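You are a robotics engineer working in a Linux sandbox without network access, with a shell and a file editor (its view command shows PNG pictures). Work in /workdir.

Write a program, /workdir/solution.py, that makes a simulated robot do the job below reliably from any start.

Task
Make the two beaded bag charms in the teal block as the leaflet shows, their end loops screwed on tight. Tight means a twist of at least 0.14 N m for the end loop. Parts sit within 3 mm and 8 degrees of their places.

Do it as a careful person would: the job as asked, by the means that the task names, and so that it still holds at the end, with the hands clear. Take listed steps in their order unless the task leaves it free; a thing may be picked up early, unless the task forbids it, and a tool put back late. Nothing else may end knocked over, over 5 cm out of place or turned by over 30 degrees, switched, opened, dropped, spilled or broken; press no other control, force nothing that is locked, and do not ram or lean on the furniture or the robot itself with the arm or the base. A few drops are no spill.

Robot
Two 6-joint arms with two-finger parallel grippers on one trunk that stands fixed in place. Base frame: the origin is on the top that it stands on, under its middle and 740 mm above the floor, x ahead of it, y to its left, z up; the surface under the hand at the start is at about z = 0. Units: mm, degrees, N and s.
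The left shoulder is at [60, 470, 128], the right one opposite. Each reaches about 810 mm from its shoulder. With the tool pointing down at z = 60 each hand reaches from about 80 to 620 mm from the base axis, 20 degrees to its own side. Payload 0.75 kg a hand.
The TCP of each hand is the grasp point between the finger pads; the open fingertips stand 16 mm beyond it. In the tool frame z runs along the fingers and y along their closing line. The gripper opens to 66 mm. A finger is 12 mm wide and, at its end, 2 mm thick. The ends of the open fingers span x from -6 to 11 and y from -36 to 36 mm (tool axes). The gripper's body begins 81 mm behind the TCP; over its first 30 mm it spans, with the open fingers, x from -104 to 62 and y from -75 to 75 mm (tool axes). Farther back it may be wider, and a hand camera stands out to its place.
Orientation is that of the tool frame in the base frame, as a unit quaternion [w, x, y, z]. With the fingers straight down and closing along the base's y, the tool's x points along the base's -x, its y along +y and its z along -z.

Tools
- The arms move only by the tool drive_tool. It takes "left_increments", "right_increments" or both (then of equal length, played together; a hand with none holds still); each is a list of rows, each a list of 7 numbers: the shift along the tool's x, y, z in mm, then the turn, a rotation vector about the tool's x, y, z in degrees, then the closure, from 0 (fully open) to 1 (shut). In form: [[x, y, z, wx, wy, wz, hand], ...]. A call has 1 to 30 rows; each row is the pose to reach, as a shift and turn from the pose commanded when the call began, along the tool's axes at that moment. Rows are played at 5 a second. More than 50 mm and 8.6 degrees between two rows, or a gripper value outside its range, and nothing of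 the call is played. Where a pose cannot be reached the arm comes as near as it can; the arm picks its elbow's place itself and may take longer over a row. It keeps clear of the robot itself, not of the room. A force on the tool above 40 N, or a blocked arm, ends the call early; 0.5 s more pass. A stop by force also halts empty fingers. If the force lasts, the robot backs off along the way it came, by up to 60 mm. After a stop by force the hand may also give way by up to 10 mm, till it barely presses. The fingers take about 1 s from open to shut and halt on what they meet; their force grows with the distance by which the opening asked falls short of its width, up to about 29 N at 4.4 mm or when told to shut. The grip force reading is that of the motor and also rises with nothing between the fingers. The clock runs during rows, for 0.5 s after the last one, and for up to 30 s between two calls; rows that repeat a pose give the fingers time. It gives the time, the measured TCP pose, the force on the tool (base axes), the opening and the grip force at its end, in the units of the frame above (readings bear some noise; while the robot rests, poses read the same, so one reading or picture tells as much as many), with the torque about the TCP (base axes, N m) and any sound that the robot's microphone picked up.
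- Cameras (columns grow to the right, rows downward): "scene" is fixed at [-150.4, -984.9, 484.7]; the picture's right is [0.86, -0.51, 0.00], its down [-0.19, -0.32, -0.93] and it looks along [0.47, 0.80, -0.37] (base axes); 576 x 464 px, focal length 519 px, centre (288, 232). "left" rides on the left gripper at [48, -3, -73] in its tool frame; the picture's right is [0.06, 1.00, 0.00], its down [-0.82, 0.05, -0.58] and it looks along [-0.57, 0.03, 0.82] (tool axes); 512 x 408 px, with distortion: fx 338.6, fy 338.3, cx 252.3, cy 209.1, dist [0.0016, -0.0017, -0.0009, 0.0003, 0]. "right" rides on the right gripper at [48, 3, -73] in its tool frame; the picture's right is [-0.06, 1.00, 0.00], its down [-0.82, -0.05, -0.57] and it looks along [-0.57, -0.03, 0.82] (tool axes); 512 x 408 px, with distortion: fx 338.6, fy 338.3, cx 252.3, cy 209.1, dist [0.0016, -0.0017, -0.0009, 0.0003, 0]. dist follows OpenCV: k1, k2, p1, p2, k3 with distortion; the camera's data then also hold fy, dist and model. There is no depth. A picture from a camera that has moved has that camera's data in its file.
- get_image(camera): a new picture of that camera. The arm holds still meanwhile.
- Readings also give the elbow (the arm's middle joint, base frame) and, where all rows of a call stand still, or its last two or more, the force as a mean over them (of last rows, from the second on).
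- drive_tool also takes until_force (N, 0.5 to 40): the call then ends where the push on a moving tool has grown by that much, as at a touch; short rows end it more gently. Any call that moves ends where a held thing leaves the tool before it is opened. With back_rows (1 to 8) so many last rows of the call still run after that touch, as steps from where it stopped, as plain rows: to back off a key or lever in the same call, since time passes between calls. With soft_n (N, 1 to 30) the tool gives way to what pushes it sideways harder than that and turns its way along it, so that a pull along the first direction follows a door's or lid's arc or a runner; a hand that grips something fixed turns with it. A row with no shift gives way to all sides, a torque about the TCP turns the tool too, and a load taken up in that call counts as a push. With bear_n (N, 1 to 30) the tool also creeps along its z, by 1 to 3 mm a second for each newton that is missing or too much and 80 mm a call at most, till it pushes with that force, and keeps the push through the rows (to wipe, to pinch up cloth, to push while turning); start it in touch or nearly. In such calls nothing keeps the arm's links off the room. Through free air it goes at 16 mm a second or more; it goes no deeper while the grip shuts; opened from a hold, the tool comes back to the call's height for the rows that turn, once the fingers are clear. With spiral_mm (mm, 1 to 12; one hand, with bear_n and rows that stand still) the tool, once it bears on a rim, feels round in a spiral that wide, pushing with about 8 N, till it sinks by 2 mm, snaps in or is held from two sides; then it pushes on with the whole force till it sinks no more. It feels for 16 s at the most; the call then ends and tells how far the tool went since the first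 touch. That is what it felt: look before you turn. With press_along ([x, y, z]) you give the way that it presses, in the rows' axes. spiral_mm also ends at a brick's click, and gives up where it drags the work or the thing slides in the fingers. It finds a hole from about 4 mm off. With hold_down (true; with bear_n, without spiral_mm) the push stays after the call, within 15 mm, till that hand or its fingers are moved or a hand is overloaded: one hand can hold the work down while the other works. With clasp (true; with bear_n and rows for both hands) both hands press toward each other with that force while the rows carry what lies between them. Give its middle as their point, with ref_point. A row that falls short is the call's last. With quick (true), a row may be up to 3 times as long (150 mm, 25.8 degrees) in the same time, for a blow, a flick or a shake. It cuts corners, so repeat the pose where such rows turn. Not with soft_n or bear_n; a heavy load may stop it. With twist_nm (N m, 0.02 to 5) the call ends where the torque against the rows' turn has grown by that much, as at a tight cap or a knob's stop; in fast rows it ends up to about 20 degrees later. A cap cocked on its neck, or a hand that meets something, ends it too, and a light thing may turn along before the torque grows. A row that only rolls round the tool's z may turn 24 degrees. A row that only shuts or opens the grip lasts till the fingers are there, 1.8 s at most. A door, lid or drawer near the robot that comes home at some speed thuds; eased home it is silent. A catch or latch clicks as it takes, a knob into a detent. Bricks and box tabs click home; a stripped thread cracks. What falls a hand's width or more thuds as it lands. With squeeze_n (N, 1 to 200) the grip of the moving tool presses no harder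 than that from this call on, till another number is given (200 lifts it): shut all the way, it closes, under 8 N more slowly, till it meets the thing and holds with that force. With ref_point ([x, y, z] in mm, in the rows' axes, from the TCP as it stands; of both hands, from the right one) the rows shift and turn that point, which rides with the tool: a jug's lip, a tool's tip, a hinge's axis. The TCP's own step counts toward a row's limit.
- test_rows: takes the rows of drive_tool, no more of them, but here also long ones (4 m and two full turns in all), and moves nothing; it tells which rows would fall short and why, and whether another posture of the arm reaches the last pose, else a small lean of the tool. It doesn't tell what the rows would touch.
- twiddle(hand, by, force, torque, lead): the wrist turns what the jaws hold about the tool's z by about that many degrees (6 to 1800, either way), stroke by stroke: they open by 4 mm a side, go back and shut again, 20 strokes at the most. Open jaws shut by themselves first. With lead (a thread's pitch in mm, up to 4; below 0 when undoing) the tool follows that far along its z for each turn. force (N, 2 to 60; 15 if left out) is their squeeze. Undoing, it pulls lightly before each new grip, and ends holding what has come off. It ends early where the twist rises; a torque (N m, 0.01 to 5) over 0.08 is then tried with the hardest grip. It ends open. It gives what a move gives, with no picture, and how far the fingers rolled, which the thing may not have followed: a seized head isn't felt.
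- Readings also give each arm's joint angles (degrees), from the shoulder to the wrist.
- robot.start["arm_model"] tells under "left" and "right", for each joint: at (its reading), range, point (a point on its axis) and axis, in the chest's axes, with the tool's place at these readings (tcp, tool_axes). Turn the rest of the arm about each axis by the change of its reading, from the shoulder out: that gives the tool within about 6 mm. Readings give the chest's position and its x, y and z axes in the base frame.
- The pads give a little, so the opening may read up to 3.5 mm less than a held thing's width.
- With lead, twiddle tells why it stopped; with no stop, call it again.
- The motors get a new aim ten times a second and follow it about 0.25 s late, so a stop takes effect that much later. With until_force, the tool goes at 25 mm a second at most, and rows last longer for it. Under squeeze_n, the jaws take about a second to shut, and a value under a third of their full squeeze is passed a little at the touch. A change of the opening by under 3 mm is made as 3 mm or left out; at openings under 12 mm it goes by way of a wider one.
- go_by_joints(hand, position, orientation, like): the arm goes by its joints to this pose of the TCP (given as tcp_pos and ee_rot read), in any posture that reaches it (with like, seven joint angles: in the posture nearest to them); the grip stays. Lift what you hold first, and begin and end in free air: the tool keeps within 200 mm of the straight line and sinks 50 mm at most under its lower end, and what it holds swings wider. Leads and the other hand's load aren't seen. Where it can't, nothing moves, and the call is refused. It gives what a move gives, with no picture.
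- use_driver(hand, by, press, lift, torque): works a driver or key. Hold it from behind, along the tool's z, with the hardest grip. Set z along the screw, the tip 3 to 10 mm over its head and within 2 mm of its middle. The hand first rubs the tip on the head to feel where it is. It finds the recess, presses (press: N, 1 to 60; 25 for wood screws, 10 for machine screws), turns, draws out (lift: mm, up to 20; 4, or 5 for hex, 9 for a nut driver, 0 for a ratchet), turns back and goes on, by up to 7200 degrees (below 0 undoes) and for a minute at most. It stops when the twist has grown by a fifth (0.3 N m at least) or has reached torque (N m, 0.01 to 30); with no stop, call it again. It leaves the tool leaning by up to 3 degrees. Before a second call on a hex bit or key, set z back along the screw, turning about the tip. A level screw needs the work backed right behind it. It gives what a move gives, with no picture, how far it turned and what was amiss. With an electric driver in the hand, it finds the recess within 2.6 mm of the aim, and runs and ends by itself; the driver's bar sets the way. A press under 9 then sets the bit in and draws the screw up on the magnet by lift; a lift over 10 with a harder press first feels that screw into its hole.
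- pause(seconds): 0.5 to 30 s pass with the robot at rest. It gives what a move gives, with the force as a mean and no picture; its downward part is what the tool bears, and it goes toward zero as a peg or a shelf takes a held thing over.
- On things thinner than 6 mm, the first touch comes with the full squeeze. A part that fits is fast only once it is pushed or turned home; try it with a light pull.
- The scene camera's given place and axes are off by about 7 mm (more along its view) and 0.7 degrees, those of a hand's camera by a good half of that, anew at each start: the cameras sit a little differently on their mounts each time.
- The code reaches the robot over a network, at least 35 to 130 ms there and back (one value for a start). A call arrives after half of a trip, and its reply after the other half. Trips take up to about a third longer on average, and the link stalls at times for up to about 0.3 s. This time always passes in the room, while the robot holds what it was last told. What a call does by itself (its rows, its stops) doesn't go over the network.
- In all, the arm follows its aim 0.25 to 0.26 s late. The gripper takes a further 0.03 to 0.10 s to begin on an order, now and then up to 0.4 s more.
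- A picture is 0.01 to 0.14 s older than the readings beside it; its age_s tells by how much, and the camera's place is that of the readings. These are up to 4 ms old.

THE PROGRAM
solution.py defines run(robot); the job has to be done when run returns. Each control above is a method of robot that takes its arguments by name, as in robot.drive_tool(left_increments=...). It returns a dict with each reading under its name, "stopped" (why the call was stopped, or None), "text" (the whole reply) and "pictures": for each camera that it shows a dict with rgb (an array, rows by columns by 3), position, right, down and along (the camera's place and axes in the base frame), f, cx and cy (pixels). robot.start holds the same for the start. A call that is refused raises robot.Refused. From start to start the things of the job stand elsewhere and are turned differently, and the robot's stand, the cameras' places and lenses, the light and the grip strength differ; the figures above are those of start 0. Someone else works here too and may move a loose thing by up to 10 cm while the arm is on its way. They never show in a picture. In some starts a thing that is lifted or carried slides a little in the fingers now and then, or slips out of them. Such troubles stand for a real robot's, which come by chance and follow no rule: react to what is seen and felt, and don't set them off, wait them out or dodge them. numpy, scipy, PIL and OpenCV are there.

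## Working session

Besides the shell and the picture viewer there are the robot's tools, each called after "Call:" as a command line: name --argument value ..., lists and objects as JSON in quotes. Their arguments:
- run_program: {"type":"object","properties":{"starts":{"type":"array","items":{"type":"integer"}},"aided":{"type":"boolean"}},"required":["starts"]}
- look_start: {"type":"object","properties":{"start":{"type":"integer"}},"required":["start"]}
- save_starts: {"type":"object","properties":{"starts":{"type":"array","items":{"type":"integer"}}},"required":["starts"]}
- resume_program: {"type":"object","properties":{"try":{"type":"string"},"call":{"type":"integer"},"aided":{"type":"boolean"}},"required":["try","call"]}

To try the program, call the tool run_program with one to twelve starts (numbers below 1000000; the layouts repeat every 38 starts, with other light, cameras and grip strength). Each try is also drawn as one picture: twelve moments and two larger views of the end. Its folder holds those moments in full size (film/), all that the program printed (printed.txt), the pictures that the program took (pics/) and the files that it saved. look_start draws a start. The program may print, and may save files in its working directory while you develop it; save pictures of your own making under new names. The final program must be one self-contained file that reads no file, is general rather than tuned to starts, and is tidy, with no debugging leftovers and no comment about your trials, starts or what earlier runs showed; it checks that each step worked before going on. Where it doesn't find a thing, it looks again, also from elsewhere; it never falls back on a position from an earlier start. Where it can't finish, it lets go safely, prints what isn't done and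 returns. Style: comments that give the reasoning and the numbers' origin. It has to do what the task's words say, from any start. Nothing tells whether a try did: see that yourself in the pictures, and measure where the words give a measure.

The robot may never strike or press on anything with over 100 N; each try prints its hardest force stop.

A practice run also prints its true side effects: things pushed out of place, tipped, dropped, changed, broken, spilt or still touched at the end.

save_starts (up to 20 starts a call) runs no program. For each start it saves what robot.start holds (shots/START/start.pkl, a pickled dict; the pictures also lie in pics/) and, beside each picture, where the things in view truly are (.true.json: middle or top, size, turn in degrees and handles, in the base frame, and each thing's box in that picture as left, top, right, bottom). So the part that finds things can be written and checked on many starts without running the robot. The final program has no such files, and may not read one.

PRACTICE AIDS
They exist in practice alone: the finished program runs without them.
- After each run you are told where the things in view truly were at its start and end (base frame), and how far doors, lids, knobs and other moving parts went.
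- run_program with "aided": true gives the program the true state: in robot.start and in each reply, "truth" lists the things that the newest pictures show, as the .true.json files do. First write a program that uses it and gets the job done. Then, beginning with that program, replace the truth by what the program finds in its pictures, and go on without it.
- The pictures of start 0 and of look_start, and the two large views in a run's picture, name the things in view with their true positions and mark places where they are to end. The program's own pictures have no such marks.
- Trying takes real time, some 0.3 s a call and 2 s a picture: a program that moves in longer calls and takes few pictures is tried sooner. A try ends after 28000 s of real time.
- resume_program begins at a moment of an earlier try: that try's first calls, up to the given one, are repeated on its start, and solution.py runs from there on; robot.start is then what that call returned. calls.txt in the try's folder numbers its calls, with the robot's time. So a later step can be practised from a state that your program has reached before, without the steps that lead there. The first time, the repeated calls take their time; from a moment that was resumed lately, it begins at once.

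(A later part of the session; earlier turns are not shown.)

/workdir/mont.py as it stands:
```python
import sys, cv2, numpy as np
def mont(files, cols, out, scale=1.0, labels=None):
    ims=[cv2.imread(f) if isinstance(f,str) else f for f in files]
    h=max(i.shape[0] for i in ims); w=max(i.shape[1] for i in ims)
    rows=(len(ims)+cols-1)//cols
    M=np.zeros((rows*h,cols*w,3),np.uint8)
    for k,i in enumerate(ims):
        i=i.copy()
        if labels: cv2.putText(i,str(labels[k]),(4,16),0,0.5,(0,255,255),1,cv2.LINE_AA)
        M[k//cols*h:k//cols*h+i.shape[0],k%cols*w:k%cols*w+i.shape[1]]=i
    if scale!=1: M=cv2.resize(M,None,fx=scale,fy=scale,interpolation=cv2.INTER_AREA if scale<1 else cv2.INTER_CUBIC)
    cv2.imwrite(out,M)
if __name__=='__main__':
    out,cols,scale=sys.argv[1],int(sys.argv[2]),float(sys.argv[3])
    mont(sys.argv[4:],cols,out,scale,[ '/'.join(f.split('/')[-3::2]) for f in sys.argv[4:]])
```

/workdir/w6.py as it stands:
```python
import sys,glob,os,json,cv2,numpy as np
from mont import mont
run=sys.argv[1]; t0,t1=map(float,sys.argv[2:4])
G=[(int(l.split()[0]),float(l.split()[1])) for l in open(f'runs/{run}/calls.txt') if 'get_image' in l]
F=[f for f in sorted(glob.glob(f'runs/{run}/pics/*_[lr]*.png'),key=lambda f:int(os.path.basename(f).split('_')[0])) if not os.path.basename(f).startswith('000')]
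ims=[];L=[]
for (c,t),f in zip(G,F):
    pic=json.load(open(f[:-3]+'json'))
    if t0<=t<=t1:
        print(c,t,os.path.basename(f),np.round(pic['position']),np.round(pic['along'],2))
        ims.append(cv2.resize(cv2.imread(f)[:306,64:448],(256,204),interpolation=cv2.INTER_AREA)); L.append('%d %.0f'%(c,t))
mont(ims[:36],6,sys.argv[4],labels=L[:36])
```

View /workdir/tmp/a.png

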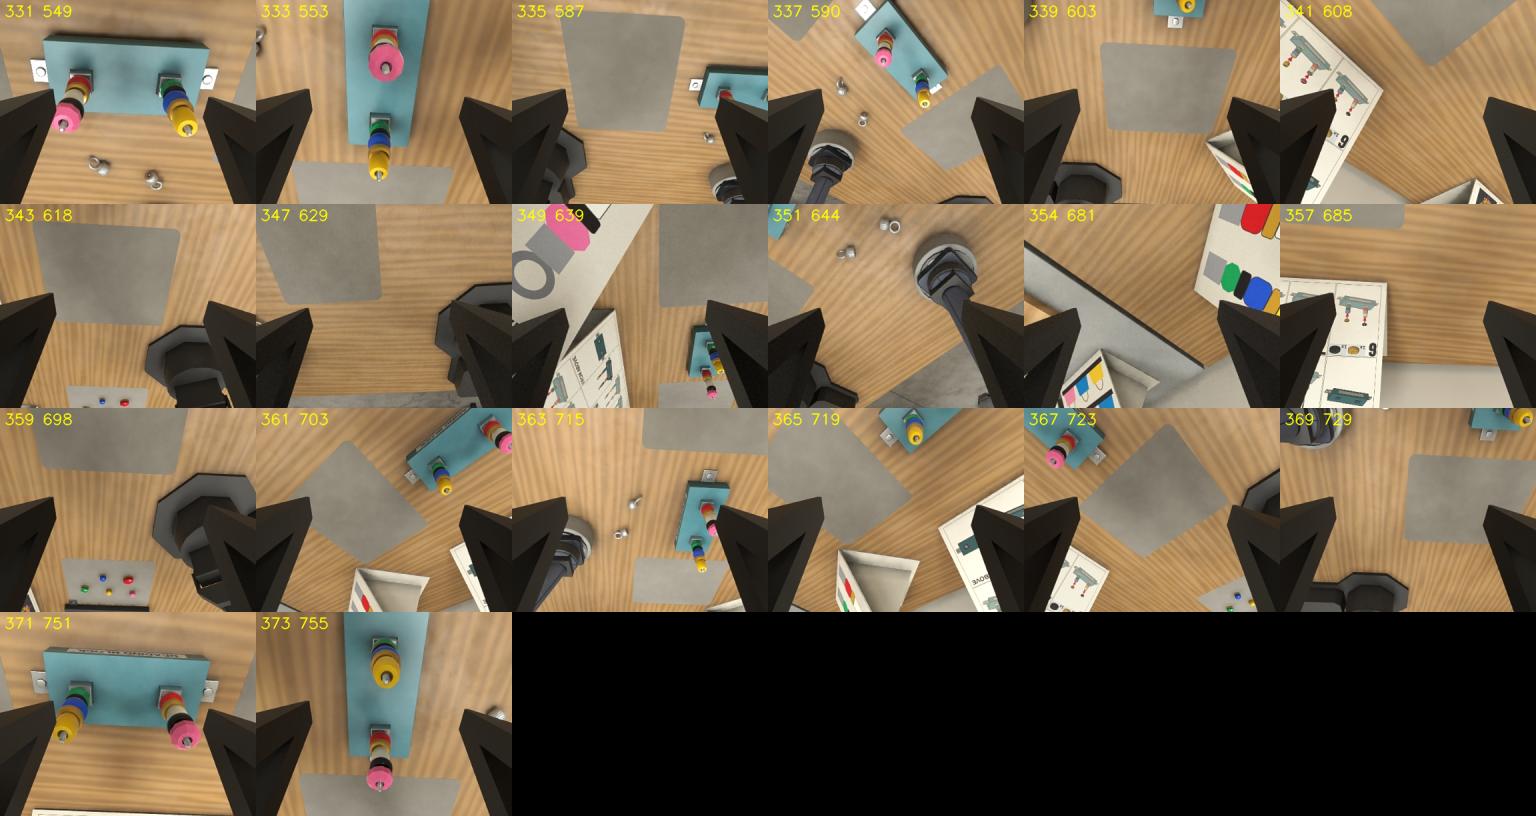

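View /workdir/tmp/b.png

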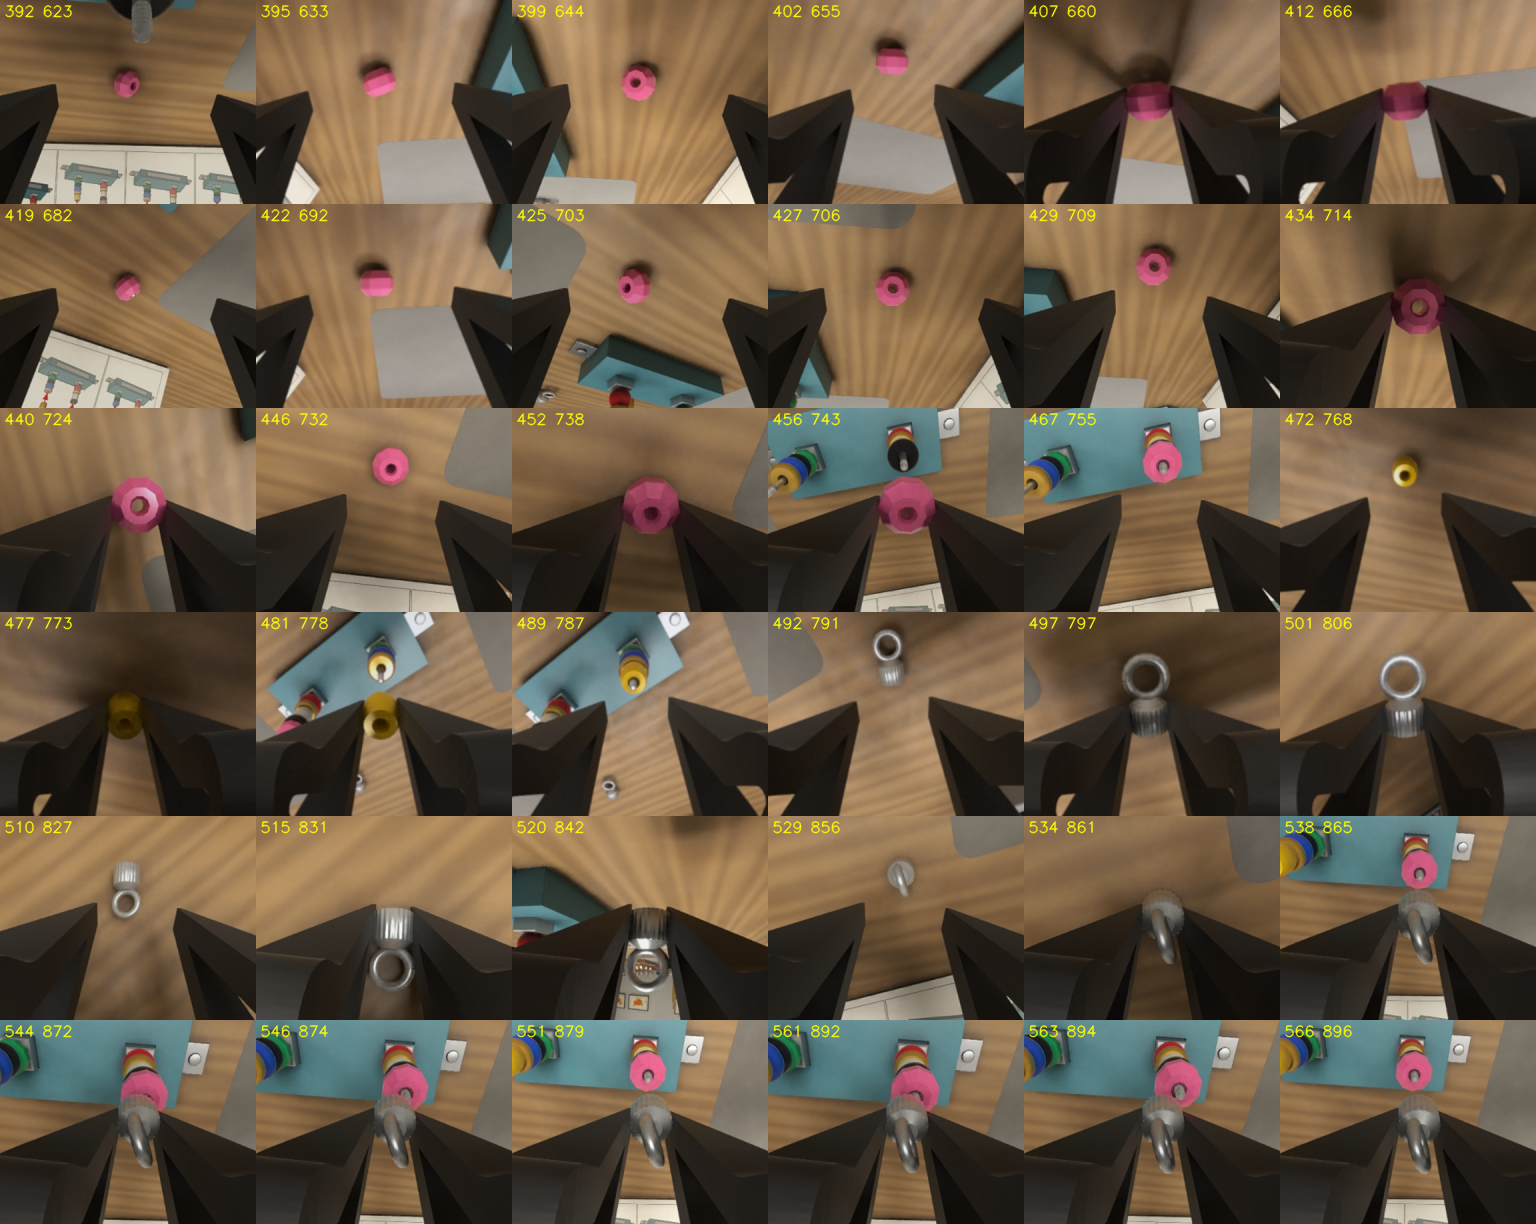

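```bash
cd /workdir && python3 w6.py 054_start315 470 545 tmp/a.png; python3 w6.py 054_start315 760 1000 tmp/c.png | wc -l; python3 w6.py 054_start337 900 1300 tmp/b.png >/dev/null; python3 w6.py 054_start337 0 330 tmp/d.png; sed -n 596,662p runs/054_start337/calls.txt | awk '{printf "%s:%s%s ",$1,$2,($4=="get_image"?"*":"")}'; cat z25.py; python3 -c "
import cv2,numpy as np
a=cv2.imread('tmp/a.png');b=cv2.imread('tmp/b.png');w=max(a.shape[1],b.shape[1])
cv2.imwrite('tmp/k.png',np.vstack([np.pad(i,((0,0),(0,w-i.shape[1]),(0,0))) for i in (a,b)]))"
```

```text
312 474.1 350_left.png [211.   8. 233.] [ 0.58  0.03 -0.81]
315 480.0 353_left.png [183. 191. 147.] [-0.03 -0.08 -1.  ]
318 489.6 357_left.png [128. 313. 376.] [ 0.05 -0.7  -0.71]
320 492.7 359_left.png [351. 300. 377.] [-0.43 -0.53 -0.73]
322 497.9 361_left.png [352. 421. 376.] [-0.43 -0.52 -0.74]
324 500.5 363_left.png [260. 300. 376.] [-0.43 -0.53 -0.73]
326 535.7 366_left.png [172.  53. 238.] [ 0.58  0.02 -0.81]
328 539.6 368_left.png [260. -27. 240.] [-0.03  0.55 -0.83]
14
8 13.6 010_left.png [ 86. 298. 376.] [ 0.51 -0.45 -0.73]
10 16.3 013_left.png [ 72. 136. 377.] [ 0.68  0.04 -0.73]
12 20.3 015_left.png [223.  82. 376.] [-0.04  0.68 -0.73]
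15 28.7 019_left.png [258. 303. 377.] [-0.46 -0.51 -0.73]
17 32.6 022_left.png [266. 177. 375.] [ 0.51 -0.46 -0.73]
20 39.4 026_right.png [ 308. -438.  374.] [ 0.04  0.68 -0.73]
22 42.1 028_right.png [ 260. -303.  374.] [-0.46  0.51 -0.73]
24 45.2 031_right.png [ 307. -557.  374.] [ 0.03  0.68 -0.73]
26 48.4 033_right.png [ 308. -316.  373.] [ 0.03  0.68 -0.73]
28 53.8 036_right.png [  92. -216.  374.] [ 0.46 -0.5  -0.73]
31 64.2 040_right.png [385. -90. 224.] [-0.49  0.34 -0.8 ]
33 67.3 043_right.png [ 336. -214.  189.] [-0.1   0.87 -0.48]
35 70.2 045_right.png [ 270. -110.  217.] [ 0.31  0.48 -0.82]
37 73.3 048_right.png [233. -38. 230.] [ 0.55 -0.04 -0.83]
40 82.5 052_left.png [351. 130. 185.] [-0.21 -0.82 -0.54]
42 85.4 054_left.png [275.  30. 223.] [ 0.29 -0.48 -0.83]
44 88.5 057_left.png [224. -37. 236.] [ 0.6  0.  -0.8]
46 92.7 059_left.png [344.  53. 221.] [-0.18 -0.58 -0.8 ]
48 116.6 062_left.png [471.  62. 211.] [-0.52 -0.17 -0.84]
51 126.1 066_left.png [442.   2. 213.] [-0.16  0.57 -0.8 ]
56 131.7 071_left.png [442.   2.  94.] [-0.16  0.59 -0.79]
59 137.2 075_left.png [266.  -1. 168.] [ 0.6   0.03 -0.8 ]
67 148.2 085_left.png [267.   0. 229.] [ 0.6   0.05 -0.8 ]
70 157.0 089_right.png [ 320. -252.  209.] [-0.07  0.58 -0.81]
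75 162.5 094_right.png [ 323. -254.   98.] [-0.1   0.58 -0.81]
82 172.8 102_right.png [ 306. -435.  372.] [ 0.03  0.7  -0.72]
84 175.1 105_right.png [ 306. -555.  375.] [ 0.03  0.7  -0.71]
86 179.9 107_right.png [ 313. -254.  211.] [-0.08  0.58 -0.81]
91 185.2 113_right.png [ 316. -252.   99.] [-0.11  0.58 -0.81]
94 188.8 116_right.png [ 307. -128.  172.] [ 0.03  0.58 -0.81]
102 200.0 125_right.png [ 310. -128.  233.] [ 0.02  0.58 -0.81]
105 208.0 129_left.png [153. 246. 151.] [ 0.31 -0.47 -0.82]
110 212.9 134_left.png [149. 244.  91.] [ 0.36 -0.44 -0.82]
113 218.1 137_left.png [281.  27. 239.] [ 0.44 -0.37 -0.82]
123 231.6 149_left.png [281.  26. 229.] [ 0.44 -0.36 -0.83]
126 241.5 152_right.png [366. -87. 150.] [ 0.5   0.26 -0.83]
131 246.4 158_right.png [369. -90.  90.] [ 0.5   0.26 -0.83]
135 250.8 162_right.png [ 278. -112.  240.] [ 0.42  0.38 -0.83]
142 260.6 170_right.png [ 278. -114.  230.] [ 0.42  0.38 -0.82]
146 265.7 174_right.png [182. -56. 148.] [ 0.03  0.57 -0.82]
151 270.7 179_right.png [180. -58.  89.] [ 0.02  0.57 -0.82]
155 276.7 184_right.png [270.   4. 241.] [ 0.56 -0.04 -0.83]
164 287.5 194_right.png [267.   4. 228.] [ 0.56 -0.04 -0.83]
168 293.6 198_right.png [ 329. -109.  150.] [ 0.23 -0.51 -0.83]
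173 298.5 203_right.png [ 326. -111.   89.] [ 0.26 -0.5  -0.83]
177 303.9 208_right.png [269. -81. 241.] [ 0.55 -0.03 -0.83]
184 313.3 215_right.png [268. -81. 231.] [ 0.56 -0.04 -0.83]
187 321.6 219_left.png [384. 204. 150.] [ 0.41 -0.37 -0.83]
192 326.3 224_left.png [383. 203.  91.] [ 0.44 -0.34 -0.83]
596:927.0* 597:928.1 598:929.3 599:930.1 600:930.9 601:931.8 602:932.6 603:935.0 604:936.5 605:941.3 606:943.6 607:944.8 608:949.4 609:953.5 610:954.5 611:955.3 612:956.1 613:957.0 614:958.4 615:959.2 616:961.1 617:962.9 618:964.7 619:966.5 620:968.4 621:970.2 622:972.0 623:973.0 624:974.1 625:975.1 626:976.1 627:977.2 628:978.2 629:979.2 630:980.2 631:981.3 632:982.2 633:983.5 634:988.1 635:992.0 636:993.0 637:993.8 638:994.7 639:995.5 640:996.3 641:998.1 642:999.6 643:1001.0 644:1006.0 645:1010.5 646:1010.6* 647:1011.8 648:1016.2 649:1020.2 650:1021.7 651:1022.5 652:1023.4 653:1024.2 654:1025.0 655:1026.4 656:1027.9 657:1029.3 658:1034.3 659:1038.8 660:1038.9* 661:1040.1 662:1044.6 from off import *
import off
off.note=lambda *a:None
seen=set(); hist={}
for run in sorted(glob.glob('runs/025*')+glob.glob('runs/029*')+glob.glob('runs/03[0-3]*')+glob.glob('runs/039*'))[::-1]:
    lay=int(run.split('start')[1])%38
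    if lay in seen: continue
    try: D=pickle.load(open(run+'/log.pkl','rb'))
    except Exception: continue
    SS=[S for c,S in sorted(D['states'].items()) if len(S['stacks']['left'])==6 and len(S['stacks']['right'])==6]
    if not SS: continue
    seen.add(lay); S=SS[0]
    class Rb: pass
    Rb.start=D['start']; job=Job(Rb); job.block=S['block']
    for a,e in zip(job.arms,D['errors']): a.correct(e)
    job.fixed=S['fixed']; job.loose=[Part(*p) for p in S['loose']]; job.stacks={n:[Part(*p) for p in s] for n,s in S['stacks'].items()}
    out=[]
    for name in PATTERN:
        goal=job.next_part(name).place; arms=job.arms_at(name); chain=[]
        part=max(job.loose,key=lambda p:p.place[1]*(goal[1]-job.block[1]))
        try:
            for i in range(5):
                if part.upright() and job.grips(part,arms,(0,),job.obstacles(part)): job.loose.remove(part); break
                g,(p,R)=job.plan_move(part,arms,goal); job.active=g.arm; chain.append((g.lean,g.margins[0]))
                job.loose.remove(part); part=part.relative(g.p,g.R).carried(p,R).settled(); job.loose.append(part)
        except Trouble as e: chain.append('NO')
        hist.setdefault(str(chain),[]).append(lay)
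print(len(seen)); [print(k,len(v),v[:12]) for k,v in hist.items()]
```

View /workdir/tmp/k.png

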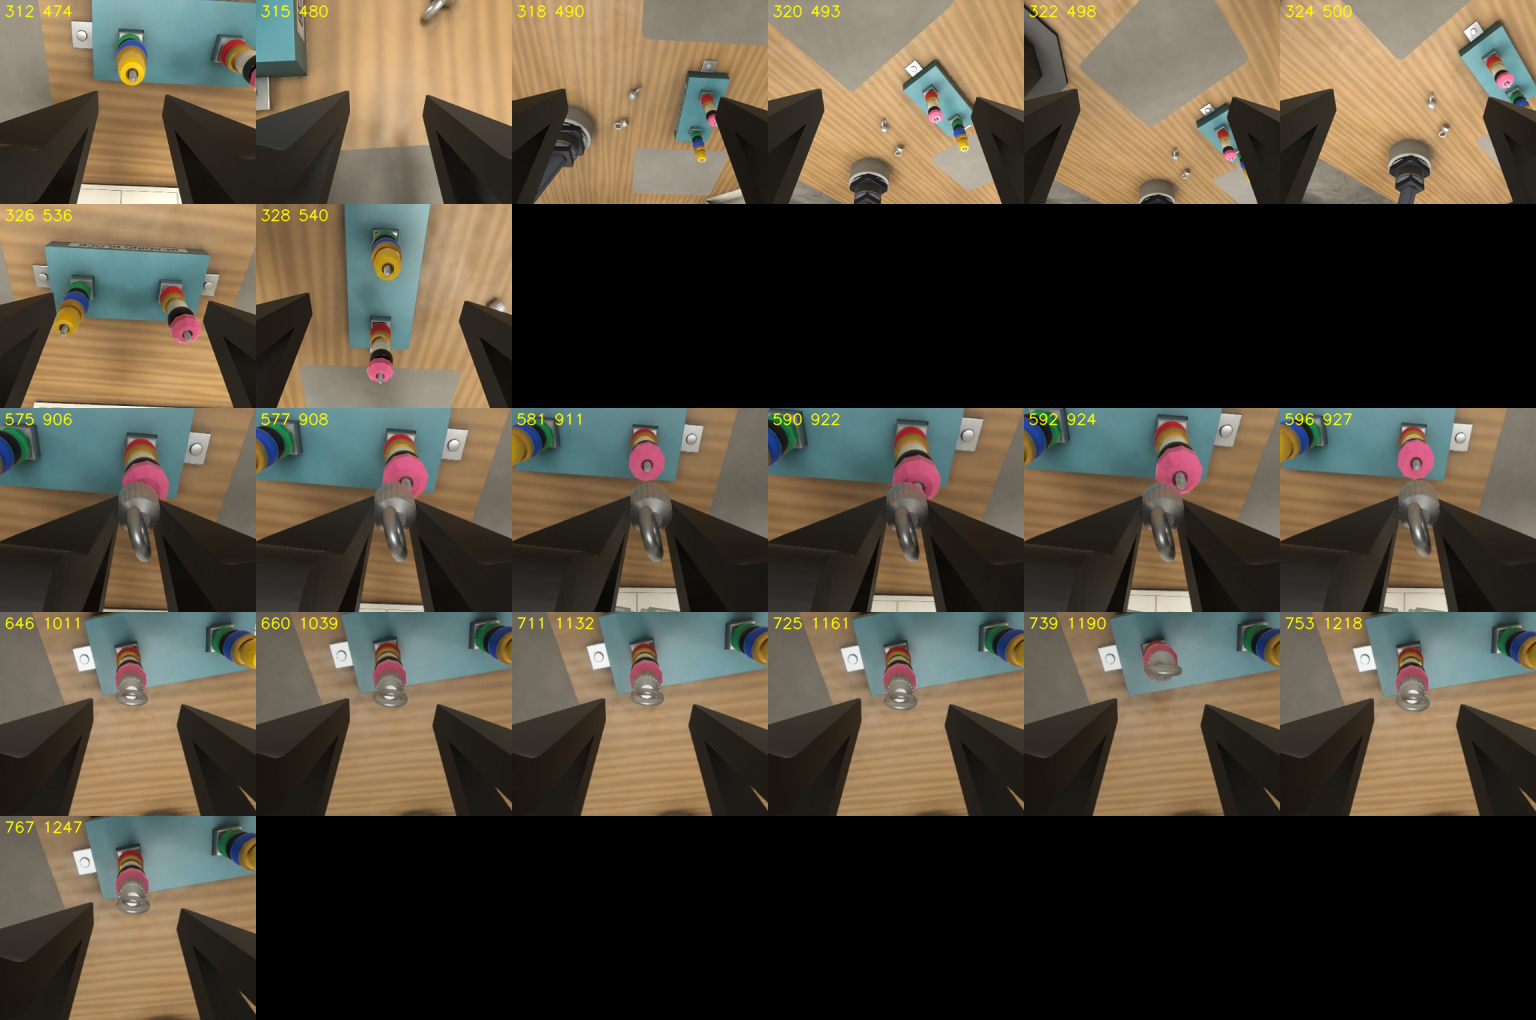

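Call:
save_starts --starts '[315,337]'

```text
shots/315: start.pkl, pics/000_scene.true.json, pics/000_right.true.json, pics/000_left.true.json
shots/337: start.pkl, pics/000_scene.true.json, pics/000_right.true.json, pics/000_left.true.json
```

```bash
cd /workdir; ls; wc -l src/*.py solution.py; ls tries | tail -3; ls tries/054* 
```

```text
__pycache__
a1.py
a10.py
a11.py
a12.py
a13.py
a2.py
a3.py
a4.py
a5.py
a6.py
a7.py
a8.py
a9.py
ana.py
b1.py
b10.py
b2.py
b3.py
b4.py
b5.py
b6.py
b7.py
b8.py
b9.py
build.sh
common.py
dev.py
e1.py
e10.py
e11.py
e2.py
e3.py
e4.py
e5.py
e6.py
e7.py
e8.py
e9.py
endv.py
final_037.py
final_043.py
final_045.py
k.py
k2.py
lib0.py
mont.py
off.py
pics
runs
shots
solution.py
src
src_025
src_032
src_036
src_042
src_045
st.py
start0
t1.py
t2.py
t3.py
t4.py
t5.py
t6.py
t7.py
tmp
w1.py
w2.py
w3.py
w3b.py
w4.py
w5.py
w6.py
x1.py
x2.py
x3.py
x4.py
x5.py
x6.py
x7.py
y1.py
y2.py
y3.py
y4.py
y5.py
y6.py
y7.py
y8.py
y9.py
z1.py
z10.py
z11.py
z12.py
z13.py
z14.py
z15.py
z16.py
z17.py
z18.py
z19.py
z2.py
z20.py
z21.py
z22.py
z23.py
z24.py
z25.py
z26.py
z3.py
z4.py
z5.py
z6.py
z7.py
z8.py
z9.py
   127 src/a_base.py
   205 src/b_view.py
   283 src/c_arm.py
   261 src/d_parts.py
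    64 src/e_room.py
   179 src/f_find.py
   248 src/g_cell.py
   673 src/h_job.py
    19 src/i_run.py
  2020 solution.py
  4079 totalls: cannot access 'tries': No such file or directory
ls: cannot access 'tries/054*': No such file or directory
```

```bash
cd /workdir; grep -n "def tighten" -A75 solution.py; grep -n "def search" -A70 solution.py
```

```text
1901:    def tighten(self, arm, name, barrel):
1902-        """Turn the loop stroke by stroke, until two readings show it tight."""
1903-        first, last = self.roll_range(arm, name)
1904-        barrel = at_height(barrel, self.next_part(name).place[2] + 1.5)
1905-        twists, enough = [0.0, 0.0], TIGHT
1906-        for _ in range(STROKES):
1907-            arm.set_opening(34)
1908-            arm.roll(first - arm.aimed()[5], hold=0)
1909-            R = facing(bearing(-arm.pose()[1][:, 0]))
1910-            # Taken off its middle, the barrel would be squeezed out of the pads.
1911-            arm.line(barrel - R @ LOOP.grip, R)
1912-            arm.settle(barrel - R @ LOOP.grip, within=0.8)
1913-            arm.set_opening(0)
1914-            if arm.read("width") < LOOP.width - 4:
1915-                raise Trouble("the end loop is not on its rod")
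1916-            barrel = self.plumb(name, barrel)
1917-            arm.rest_at(barrel - R @ LOOP.grip - Z * 2, R)      # a light push keeps the bar down in its socket
1918-            if self.stroke(arm, last, twists):
1919-                enough = max(enough - 0.01, TIGHT_ENOUGH)
1920-            if sorted(twists)[-2] > enough:
1921-                return
1922-        raise Trouble("the end loop does not get tight")
1923-
1924-    def stroke(self, arm, last, twists):
1925-        """Turn as far as the wrist goes or until the loop is tight, noting the twists; tells if the pads slipped."""
1926-        most, slipped = 0.0, False
1927-        while not slipped and arm.aimed()[5] < last and sorted(twists)[-2] < TIGHT + 0.02:
1928-            # From where the loop meets the beads, the twist rises by 0.004 N m a degree.
1929-            arm.roll(min(30 if max(twists[-4:]) < 0.09 else 7, last + 1 - arm.aimed()[5]))
1930-            twists.append(arm.twist())
1931-            most = max(most, twists[-1])
1932-            slipped = most > 0.15 and twists[-1] < most - 0.08
1933-        arm.roll(-3, hold=0)
1934-        return slipped
1935-
1936-    # ---- the whole
1937-
1938-    def seen_in_place(self, view, name):
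1939-        """Where a view shows a socket's next part sitting, or None."""
1940-        def rated(part):
1941-            return recognise([view], part.place, [part.kind], upright, 18 if part.shape is LOOP else 12,
1942-                             part.place[2] - part.shape.height / 2)
1943-
1944-        score, seen, _ = rated(self.next_part(name))
1945-        # Without it, the bead below would show whole, and score at least 25 more.
1946-        below = [rated(bead)[0] - 12 for bead in self.stacks[name][1:][-1:]]
1947-        # A bar that has fallen may stand on the socket's rim; a seated one is seen within 2.5 mm.
1948-        astray = seen.shape is BAR and norm(seen.place - self.next_part(name).place) > 4.5
1949-        return seen.place if score > max([15] + below) and not astray else None
1950-
1951-    def let_go(self, arm, name):
1952-        """Open the fingers, rise off the rod, and see that the part sits in its place."""
1953-        goal = self.next_part(name)
1954-        arm.held = None
1955-        arm.set_opening(goal.shape.width + 12)
1956-        arm.rise(180 if goal.shape is LOOP else 160)
1957-        place = self.seen_in_place(arm.look(), name)
1958-        if place is None:
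1959-            raise Trouble(f"the {goal.kind} is not in its place")
1960-        if goal.shape is LOOP and norm(place - goal.place) > LEANING:
1961-            raise Trouble("the charm leans")
1962-
1963-    def recover(self, name):
1964-        """Get clear after a trouble; gives the part's place if it has come to sit in its socket all the same."""
1965-        arm, held = self.active, self.active.holding()
1966-        self.get_clear()
1967-        if not held and norm((self.lost_at - self.socket(name, 0))[:2]) < 25:
1968-            ahead = bearing(-arm.pose()[1][:, 0])
1969-            for side in (60, -60):
1970-                R = self.working_axes(arm, name, ahead + side + np.arange(-30, 31, 15), (175,))
1971-                place = self.seen_in_place(self.look_from(arm, self.socket(name, 175), R), name)
1972-                if place is not None:
1973-                    return place
1974-        return None
1975-
1976-    def put(self, name):
1325:    def search(self, wanted, near, radius, fallen, views=()):
1326-        """Look round `near`, then ever farther, until all the wanted kinds are among the loose parts.
1327-
1328-        Parts that have fallen may lie in any way, and on the block too.
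1329-        """
1330-        plan, marks = Plan(views), []
1331-        distance = np.linalg.norm((TABLE - near)[:, :2], axis=1)
1332-        interest = (np.exp(-(distance / radius) ** 4) + 0.03 * np.exp(-distance / 300)) * (gaps(self.fixed, TABLE) > 8)
1333-        for view in views:
1334-            shown = view.shows(view.project(TABLE), 22) & (np.linalg.norm(TABLE - view.place, axis=1) < 600)
1335-            interest *= 1 - 0.7 * shown
1336-        scan = self.scan(self.arms, interest)
1337-        for count in range(17):
1338-            if count:
1339-                plan.add(next(scan))
1340-            if not fallen:
1341-                self.note_fixed(plan)
1342-            if count % 2 == 0 and plan.views:
1343-                spots = plan.spots(dense=fallen and count in (4, 12))
1344-                spots = spots[np.linalg.norm(spots[:, :2] - self.block[:2], axis=1) < OWN_RANGE]
1345-                beyond = np.linalg.norm((spots - near)[:, :2], axis=1) - radius - 25 * count * fallen
1346-                marks += self.identify(plan.views, spots, wanted, any_way if fallen else laid_out,
1347-                                       2 if count < 8 else 1, 0.2 * np.maximum(beyond, 0))
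1348-            if wanted and fallen and count == 4:
1349-                close = self.look_round(at_height(self.block, BLOCK_TOP), 0, (230, 270))
1350-                self.identify(close, block_points(self.block, ON_BLOCK), wanted, any_way, 1, np.zeros(len(ON_BLOCK)))
1351-            if not wanted:
1352-                break
1353-        return plan.views, marks
1354-
1355-    def take_stock(self, kinds):
1356-        """Find all the parts, and refine the calibration with them, over the whole table."""
1357-        wanted = list(kinds)
1358-        self.views, marks = self.search(wanted, at_height(self.block, 0), 430, False, self.views)
1359-        self.recalibrate([(part.place[2], rays) for part, rays in marks if len(rays) > 1])
1360-        self.note_fixed(Plan(self.views))
1361-        for part, rays in marks:
1362-            if rays:
1363-                part.place = np.mean([view.on_level(pixel, part.place[2]) for view, pixel in rays], axis=0)
1364-
1365-
1366-# ------------------------------------------------ taking and setting down
1367-
1368-LEANS = (-42, 52)           # beyond these the camera or the housing opposite it meets the table
1369-TIPS = np.array([[TIP_FAR, 0, TIP_Z], [TIP_NEAR, 0, TIP_Z]])
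1370-# How much wider than a part the fingers open, and the least room that the hand asks for: as a rule,
1371-# between other things, and against them, where the fingertips' boxes are 4 mm thicker than need be.
1372-EASY, CRAMPED, WEDGED = (17, 4), (7, 1), (5, -3)
1373-
1374-
1375-def back_off(part):
1376-    """How far behind its grip the hand stops to look: its fingers are then above the part."""
1377-    return 112 if part.shape is BAR and part.tilt() < 45 else 60
1378-
1379-
1380-def grip_yaws(part, margins):
1381-    """The headings of the hand at which its pads close across a resting part's axis.
1382-
1383-    Where there is no other way, a loop is taken from any side, and a bead that is nearly a ball askew.
1384-    """
1385-    if part.upright():
1386-        shape = ROUND if margins is WEDGED and part.shape is LOOP else part.shape
1387-        return bearing(part.axes[:, 0]) + np.array(shape.grip_yaws)
1388-    askew = [45, 135, 225, 315] * (margins is WEDGED and part.shape in (ROUND, FACETED))
1389-    return bearing(part.axes[:, 2]) + np.array([0, 180] + askew)
1390-
1391-
1392-def steep_leans(part):
1393-    """The leans from which a lying part can be stood up; seen from low down, a loop shows too few edges."""
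1394-    return (-40,) if part.shape is LOOP else (50, -40)
1395-
```

```bash
cd /workdir; sed -n 1,260p src/h_job.py
```

```text
# ------------------------------------------------ taking and setting down

LEANS = (-42, 52)           # beyond these the camera or the housing opposite it meets the table
TIPS = np.array([[TIP_FAR, 0, TIP_Z], [TIP_NEAR, 0, TIP_Z]])
# How much wider than a part the fingers open, and the least room that the hand asks for: as a rule,
# between other things, and against them, where the fingertips' boxes are 4 mm thicker than need be.
EASY, CRAMPED, WEDGED = (17, 4), (7, 1), (5, -3)


def back_off(part):
    """How far behind its grip the hand stops to look: its fingers are then above the part."""
    return 112 if part.shape is BAR and part.tilt() < 45 else 60


def grip_yaws(part, margins):
    """The headings of the hand at which its pads close across a resting part's axis.

    Where there is no other way, a loop is taken from any side, and a bead that is nearly a ball askew.
    """
    if part.upright():
        shape = ROUND if margins is WEDGED and part.shape is LOOP else part.shape
        return bearing(part.axes[:, 0]) + np.array(shape.grip_yaws)
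    askew = [45, 135, 225, 315] * (margins is WEDGED and part.shape in (ROUND, FACETED))
    return bearing(part.axes[:, 2]) + np.array([0, 180] + askew)


def steep_leans(part):
    """The leans from which a lying part can be stood up; seen from low down, a loop shows too few edges."""
    return (-40,) if part.shape is LOOP else (50, -40)


def above_floor(p, R, floor):
    """The TCP place, raised if need be so that the fingertips stay 1 mm above the floor."""
    return at_height(p, max(p[2], floor + 1 - np.min(TIPS @ R[2])))


def room_at(arm, p, R, part, obstacles, spare):
    """The least clearance at a pose, on the way in along the fingers and on the way up from it."""
    least, obstacles = 25.0, above(obstacles, part.floor())
    for way in (0 * Z, -R[:, 2] * back_off(part), -R[:, 2] * back_off(part) / 2, -R[:, 2] * 15, Z * 35):
        q = inverse(arm.side, p + way, R)
        least = min(least, clearance(arm.side, q, part.shape.width + spare, obstacles)) if slack(q) > 0 else -99
        if least < WEDGED[1]:
            break
    return least


class Grip:
    """One way to take a resting part: the pads are upright, and close across its axis."""

    def __init__(self, arm, part, yaw, lean, margins, obstacles):
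        self.arm, self.part, self.yaw, self.lean = arm, part, yaw, lean
        self.margins, self.obstacles, self.cost = margins, obstacles, 0.0
        self.R = facing(yaw, lean)
        point = part.shape.grip if lean == 0 and part.upright() else np.array([PAD_X, 0, 13])
        self.p = above_floor(part.place - self.R @ point, self.R, part.floor())
        # How the part leans, counted like the tool's lean.
        axis = part.axes[:, 2] * (np.sign(part.axes[2, 2] + 1e-6) if isinstance(part.shape, Bead) else 1)
        self.tipped = 0.0 if part.upright() else np.degrees(np.arctan2(-axis @ heading(yaw), axis[2]))

    def is_like(self, other):
        return self.arm is other.arm and norm(self.p - other.p) < 15 and norm(turn_of(self.R @ other.R.T)) < 20

    def room(self):
        # A bar's own rod fits between upright fingers, but may meet a leaning hand.
        obstacles = np.vstack([self.obstacles, self.part.balls()[4:]]) if self.lean else self.obstacles
        room = room_at(self.arm, self.p, self.R, self.part, obstacles, self.margins[0])
        if room <= WEDGED[1]:
            return room
        # Anything thicker than a rod that comes between the fingers would be carried off with the part.
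        shut = clearance(self.arm.side, inverse(self.arm.side, self.p, self.R), 0, self.thick_things())
        return room if shut > WEDGED[1] else shut

    def thick_things(self):
        return above(self.obstacles[self.obstacles[:, 3] > 5], self.part.floor())

    def is_blind(self):
        """Whether something thicker than a rod hides the part from the camera, at the grip or behind it."""
        eye, thick = self.p + self.R @ self.arm.mount[0], self.thick_things()
        return any(behind(self.part.place[None], eye - self.R[:, 2] * back, thick[:, :3], thick[:, 3] + 2)[0]
                   for back in (0, back_off(self.part)))

    def standing_lean(self):
        """The lean at which the hand sets the part down upright, or None."""
        for tipped in [self.tipped] + [self.tipped - 180 * np.sign(self.tipped)] * isinstance(self.part.shape, Bead):
            if LEANS[0] <= self.lean - tipped <= LEANS[1]:
                return self.lean - tipped
        return None


class Picker(Cell):
    """Gets the loose parts upright into the fingers."""

    def __init__(self, robot):
        super().__init__(robot)
        self.failed = []                            # grips that went wrong
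        self.lost_at = None                         # where a part was last seen or felt

    def grips(self, part, arms, leans, obstacles, margins=EASY):
        """The grips that are within reach, clear of everything else and with a free view, the best first."""
        found, least = [], margins[1]
        for arm in arms:
            now = arm.joints()
            for yaw, lean in itertools.product(grip_yaws(part, margins), leans):
                grip = Grip(arm, part, yaw, lean, margins, obstacles)
                room = grip.room()
                if room > least and not grip.is_blind():
                    q = inverse(arm.side, grip.p, grip.R)
                    # Room counts most, then an easy posture and a short way.
                    grip.cost = (100 / (room - min(least, 0)) + max(10 - slack(q), 0) / 3 + abs(lean) / 20
                                 + abs(q[5]) / 100 + np.abs(q - now).max() / 100 + (arm is not self.active))
                    grip.cost *= 2 ** sum(map(grip.is_like, self.failed))
                    found.append(grip)
        return sorted(found, key=lambda grip: grip.cost)

    def plan_move(self, part, arms, goal):
        """A grip and a pose in which to set the part down, so that one of `arms` can then take it upright.

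        Where no grip can stand it up, it is first laid down at a place and heading where one can.
        """
        obstacles = self.obstacles(part)
        leans = (0, 15, -15, 30, -30, 45) if part.upright() else (0, 25, -20, *steep_leans(part))
        # As a last resort, the fingers may nudge other loose parts aside.
        for margins, heeded in ((EASY, obstacles), (CRAMPED, obstacles), (WEDGED, self.obstacles(*self.loose))):
            grips = self.grips(part, self.arms, leans, heeded, margins)
            standing = [grip for grip in grips
                        if grip.standing_lean() is not None and not any(map(grip.is_like, self.failed))]
            for grip, lean in [(g, g.standing_lean()) for g in standing[:4]] + [(g, g.lean) for g in grips[:3]]:
                pose = self.plan_rest(grip.arm, part.relative(grip.p, grip.R), lean, arms, goal, obstacles)
                if pose:
                    return grip, pose
        self.forget(part)
        raise Trouble(f"there is no way to move the {part.kind}")

    def resting_pose(self, held, spot, R):
        p = Part.resting(held.kind, spot, R @ held.axes).place - R @ held.place
        return above_floor(p, R, -1.0), R

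    def plan_rest(self, arm, held, lean, arms, goal, obstacles):
        """A pose with this lean that sets a held part on a free spot near `goal`, ready for the next grip."""
        spots = TABLE[np.linalg.norm((TABLE - at_height(self.block, 0))[:, :2], axis=1) < 330]
        spots = spots[spots[:, 0] > 60]
        free = gaps(obstacles, spots)
        order = np.argsort(np.linalg.norm(spots - goal, axis=1) - 4 * np.minimum(free, 70))
        for spot in spots[order][free[order] > 35][:150]:
            outward = bearing(spot - SHOULDER[arm.side])
            for yaw in (90, -90, 60, -60, 120, -120, 0, 30, -30):
                p, R = self.resting_pose(held, spot, facing(outward + yaw, lean))
                part = held.carried(p, R)
                if room_at(arm, p, R, part, obstacles, EASY[0]) > 9 and slack(inverse(arm.side, p, R)) > 5:
                    part = part.settled()
                    if part.upright():
                        following = self.grips(part, arms, (0,), obstacles)
                    else:
                        following = [grip for grip in self.grips(part, self.arms, steep_leans(part), obstacles)
                                     if grip.standing_lean() is not None and grip.cost < 16]
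                    if following:
                        return p, R
        return None

    def is_other_bead(self, part, view):
        """Whether a close view shows another kind of bead in this one's place; that one is then noted.

        From afar the long yellow bead, for one, may pass for a flat gold one.
        """
        kinds = [kind for kind, shape in SHAPES.items() if isinstance(shape, Bead)]
        score, seen, _ = recognise([view], part.place, kinds, upright, 14, part.floor(), toll=10)
        if seen.kind == part.kind or score < 35 or seen.fit(view, (5, 3, 2), (3, 3, 0.1, 0.1, 0.1, 8)) < 0.85:
            return False
        note("RELABEL", part.kind, seen.kind, seen.place, round(score))  # DEV
        # What was taken for that kind so far is in doubt now.
        self.loose = [other for other in self.loose if other.kind != seen.kind] + [seen]
        return True

    def forget(self, part):
        """Strike off a part that is not where or what it seemed, so that it is sought anew."""
        self.loose.remove(part)
        self.mistaken.append(part.place)
        self.lost_at = part.place

    def find_again(self, part, view):
        """Correct a part's pose from a close view; tells whether it is there."""
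        def as_before(shape):
            return upright(shape) if part.upright() else [turn(Z * yaw) @ part.axes for yaw in range(-12, 13, 4)]

        middle = part.place + part.axes[:, 2] * 9 * (part.shape is LOOP)
        # Seen end on from low down, a shiny part shows no more edges than its shadow,
        # so its known place and posture get the benefit of the doubt.
        score, seen, _ = recognise([view], middle, [part.kind], as_before, 14, part.floor(), toll=10)
        score += 8
        if score < 40:
            toppled_score, other, _ = recognise([view], middle, [part.kind], any_way, 14, part.floor(), toll=10)
            if toppled_score > score:
                score, seen = toppled_score, other
        # On its side, a bead may lean by any angle, and a loop may have rolled.
        rolling = 0.1 if seen.upright() else 12
        tipping = rolling if isinstance(part.shape, Bead) else 0.05
        match = seen.fit(view, (5, 3, 2), (3, 3, 0.1, tipping, rolling, 8), turn(Z * bearing(seen.axes[:, 0])))
        note("again", part.kind, seen.place, seen.place - part.place, round(seen.tilt()), round(score), round(match, 2), round(seen.off_colour(view), 2))  # DEV
        keep("hover", view, seen)  # DEV
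        if match < 0.7 and isinstance(part.shape, Bead) and self.is_other_bead(part, view):
            return False
        # The lower the score, the larger the share of its edges that has to be found.
        if score < 10 or match < (0.6 if score < 18 else 0.45 if score < 45 else 0.4 * (part.shape is BAR)):
            return False
        part.place, part.axes = seen.place, seen.axes
        return True

    def study_bead(self, part):
        """See how a bead lies: its outline tells little, and its hole shows from some sides only."""
        views = self.look_round(part.place, 20, (150, 190, 240))
        if views:
            score, seen, _ = recognise(views, part.place, [part.kind], any_way, 8, part.floor())
            note("STUDY", part.kind, len(views), round(score), round(seen.tilt()), round(bearing(seen.axes[:, 2])), seen.place - part.place)  # DEV
            [keep("study", view, seen) for view in views]  # DEV
            part.place, part.axes = seen.place, seen.axes

    def hover(self, grip):
        """Look at the part from behind the grip; gives that grip on the part as seen, or None to plan anew."""
        part, before = grip.part, Part(grip.part.kind, grip.part.place, grip.part.axes)
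        grip.arm.closure = 1 - (part.shape.width + grip.margins[0]) / OPENING
        view = self.look_from(grip.arm, grip.p - grip.R[:, 2] * back_off(part), grip.R)
        if not self.find_again(part, view):
            self.forget(part)
            return None
        if part.upright() and part.shape in (ROUND, FACETED, LONG) and grip.lean == 0 and not part.shows_hole(view):
            part.axes = lying(0)                    # which way it lies is found out next
        if norm(part.place - before.place) > 14 or abs(part.tilt() - before.tilt()) > 15:
            return None
        change = min(wrap(grip_yaws(part, grip.margins) - grip.yaw), key=abs)
        grip = Grip(grip.arm, part, grip.yaw + change, grip.lean, grip.margins, grip.obstacles)
        return grip if abs(change) < 20 and grip.room() > min(grip.margins[1], CRAMPED[1]) else None

    def take(self, grip):
        arm, part, p, R = grip.arm, grip.part, grip.p, grip.R
        arm.line(p - R[:, 2] * (back_off(part) - 22), R, hold=0)
        arm.line(p - R[:, 2] * 10, R, hold=0)
        short = arm.lower(p, R, step=5)
        note("down", part.kind, arm.pose()[0] - p)  # DEV
        if short > 4:
            raise Trouble(f"the fingers met something at the {part.kind}")
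        arm.set_opening(0)
        note("gripped", arm.read("width"), arm.read("gripper_force"))  # DEV
        if not -3.5 < arm.read("width") - part.shape.width < 1.5:
            raise Trouble(f"the {part.kind} is not in the fingers as it should be")
        # The pads have centred the part and turned it to face them. As it still rests at
        # a known height, a picture tells how far along them it sits; one from low down less so.
        view = arm.look()
        seen = Part(part.kind, part.relative(*view.tool).place * [1, 0, 1], R.T @ part.axes).carried(*view.tool)
        guess = seen.relative(*view.tool)  # DEV
        seen.fit(view, (12, 8, 5, 3, 2), (3, 0.3, 1 if grip.lean > 30 else 0.15, 0.3, 0.5, 5), turn(Z * grip.yaw))
        held = seen.relative(*view.tool)
        note("taken", part.kind, held.place, held.place - guess.place, turn_of(held.axes @ guess.axes.T), 0)  # DEV
        keep("taken", view, seen)  # DEV
        if abs(held.place[0] - PAD_X) > 5:
            raise Trouble(f"the {part.kind} sits at the pads' edge")
        arm.held = held
        self.loose.remove(part)
```

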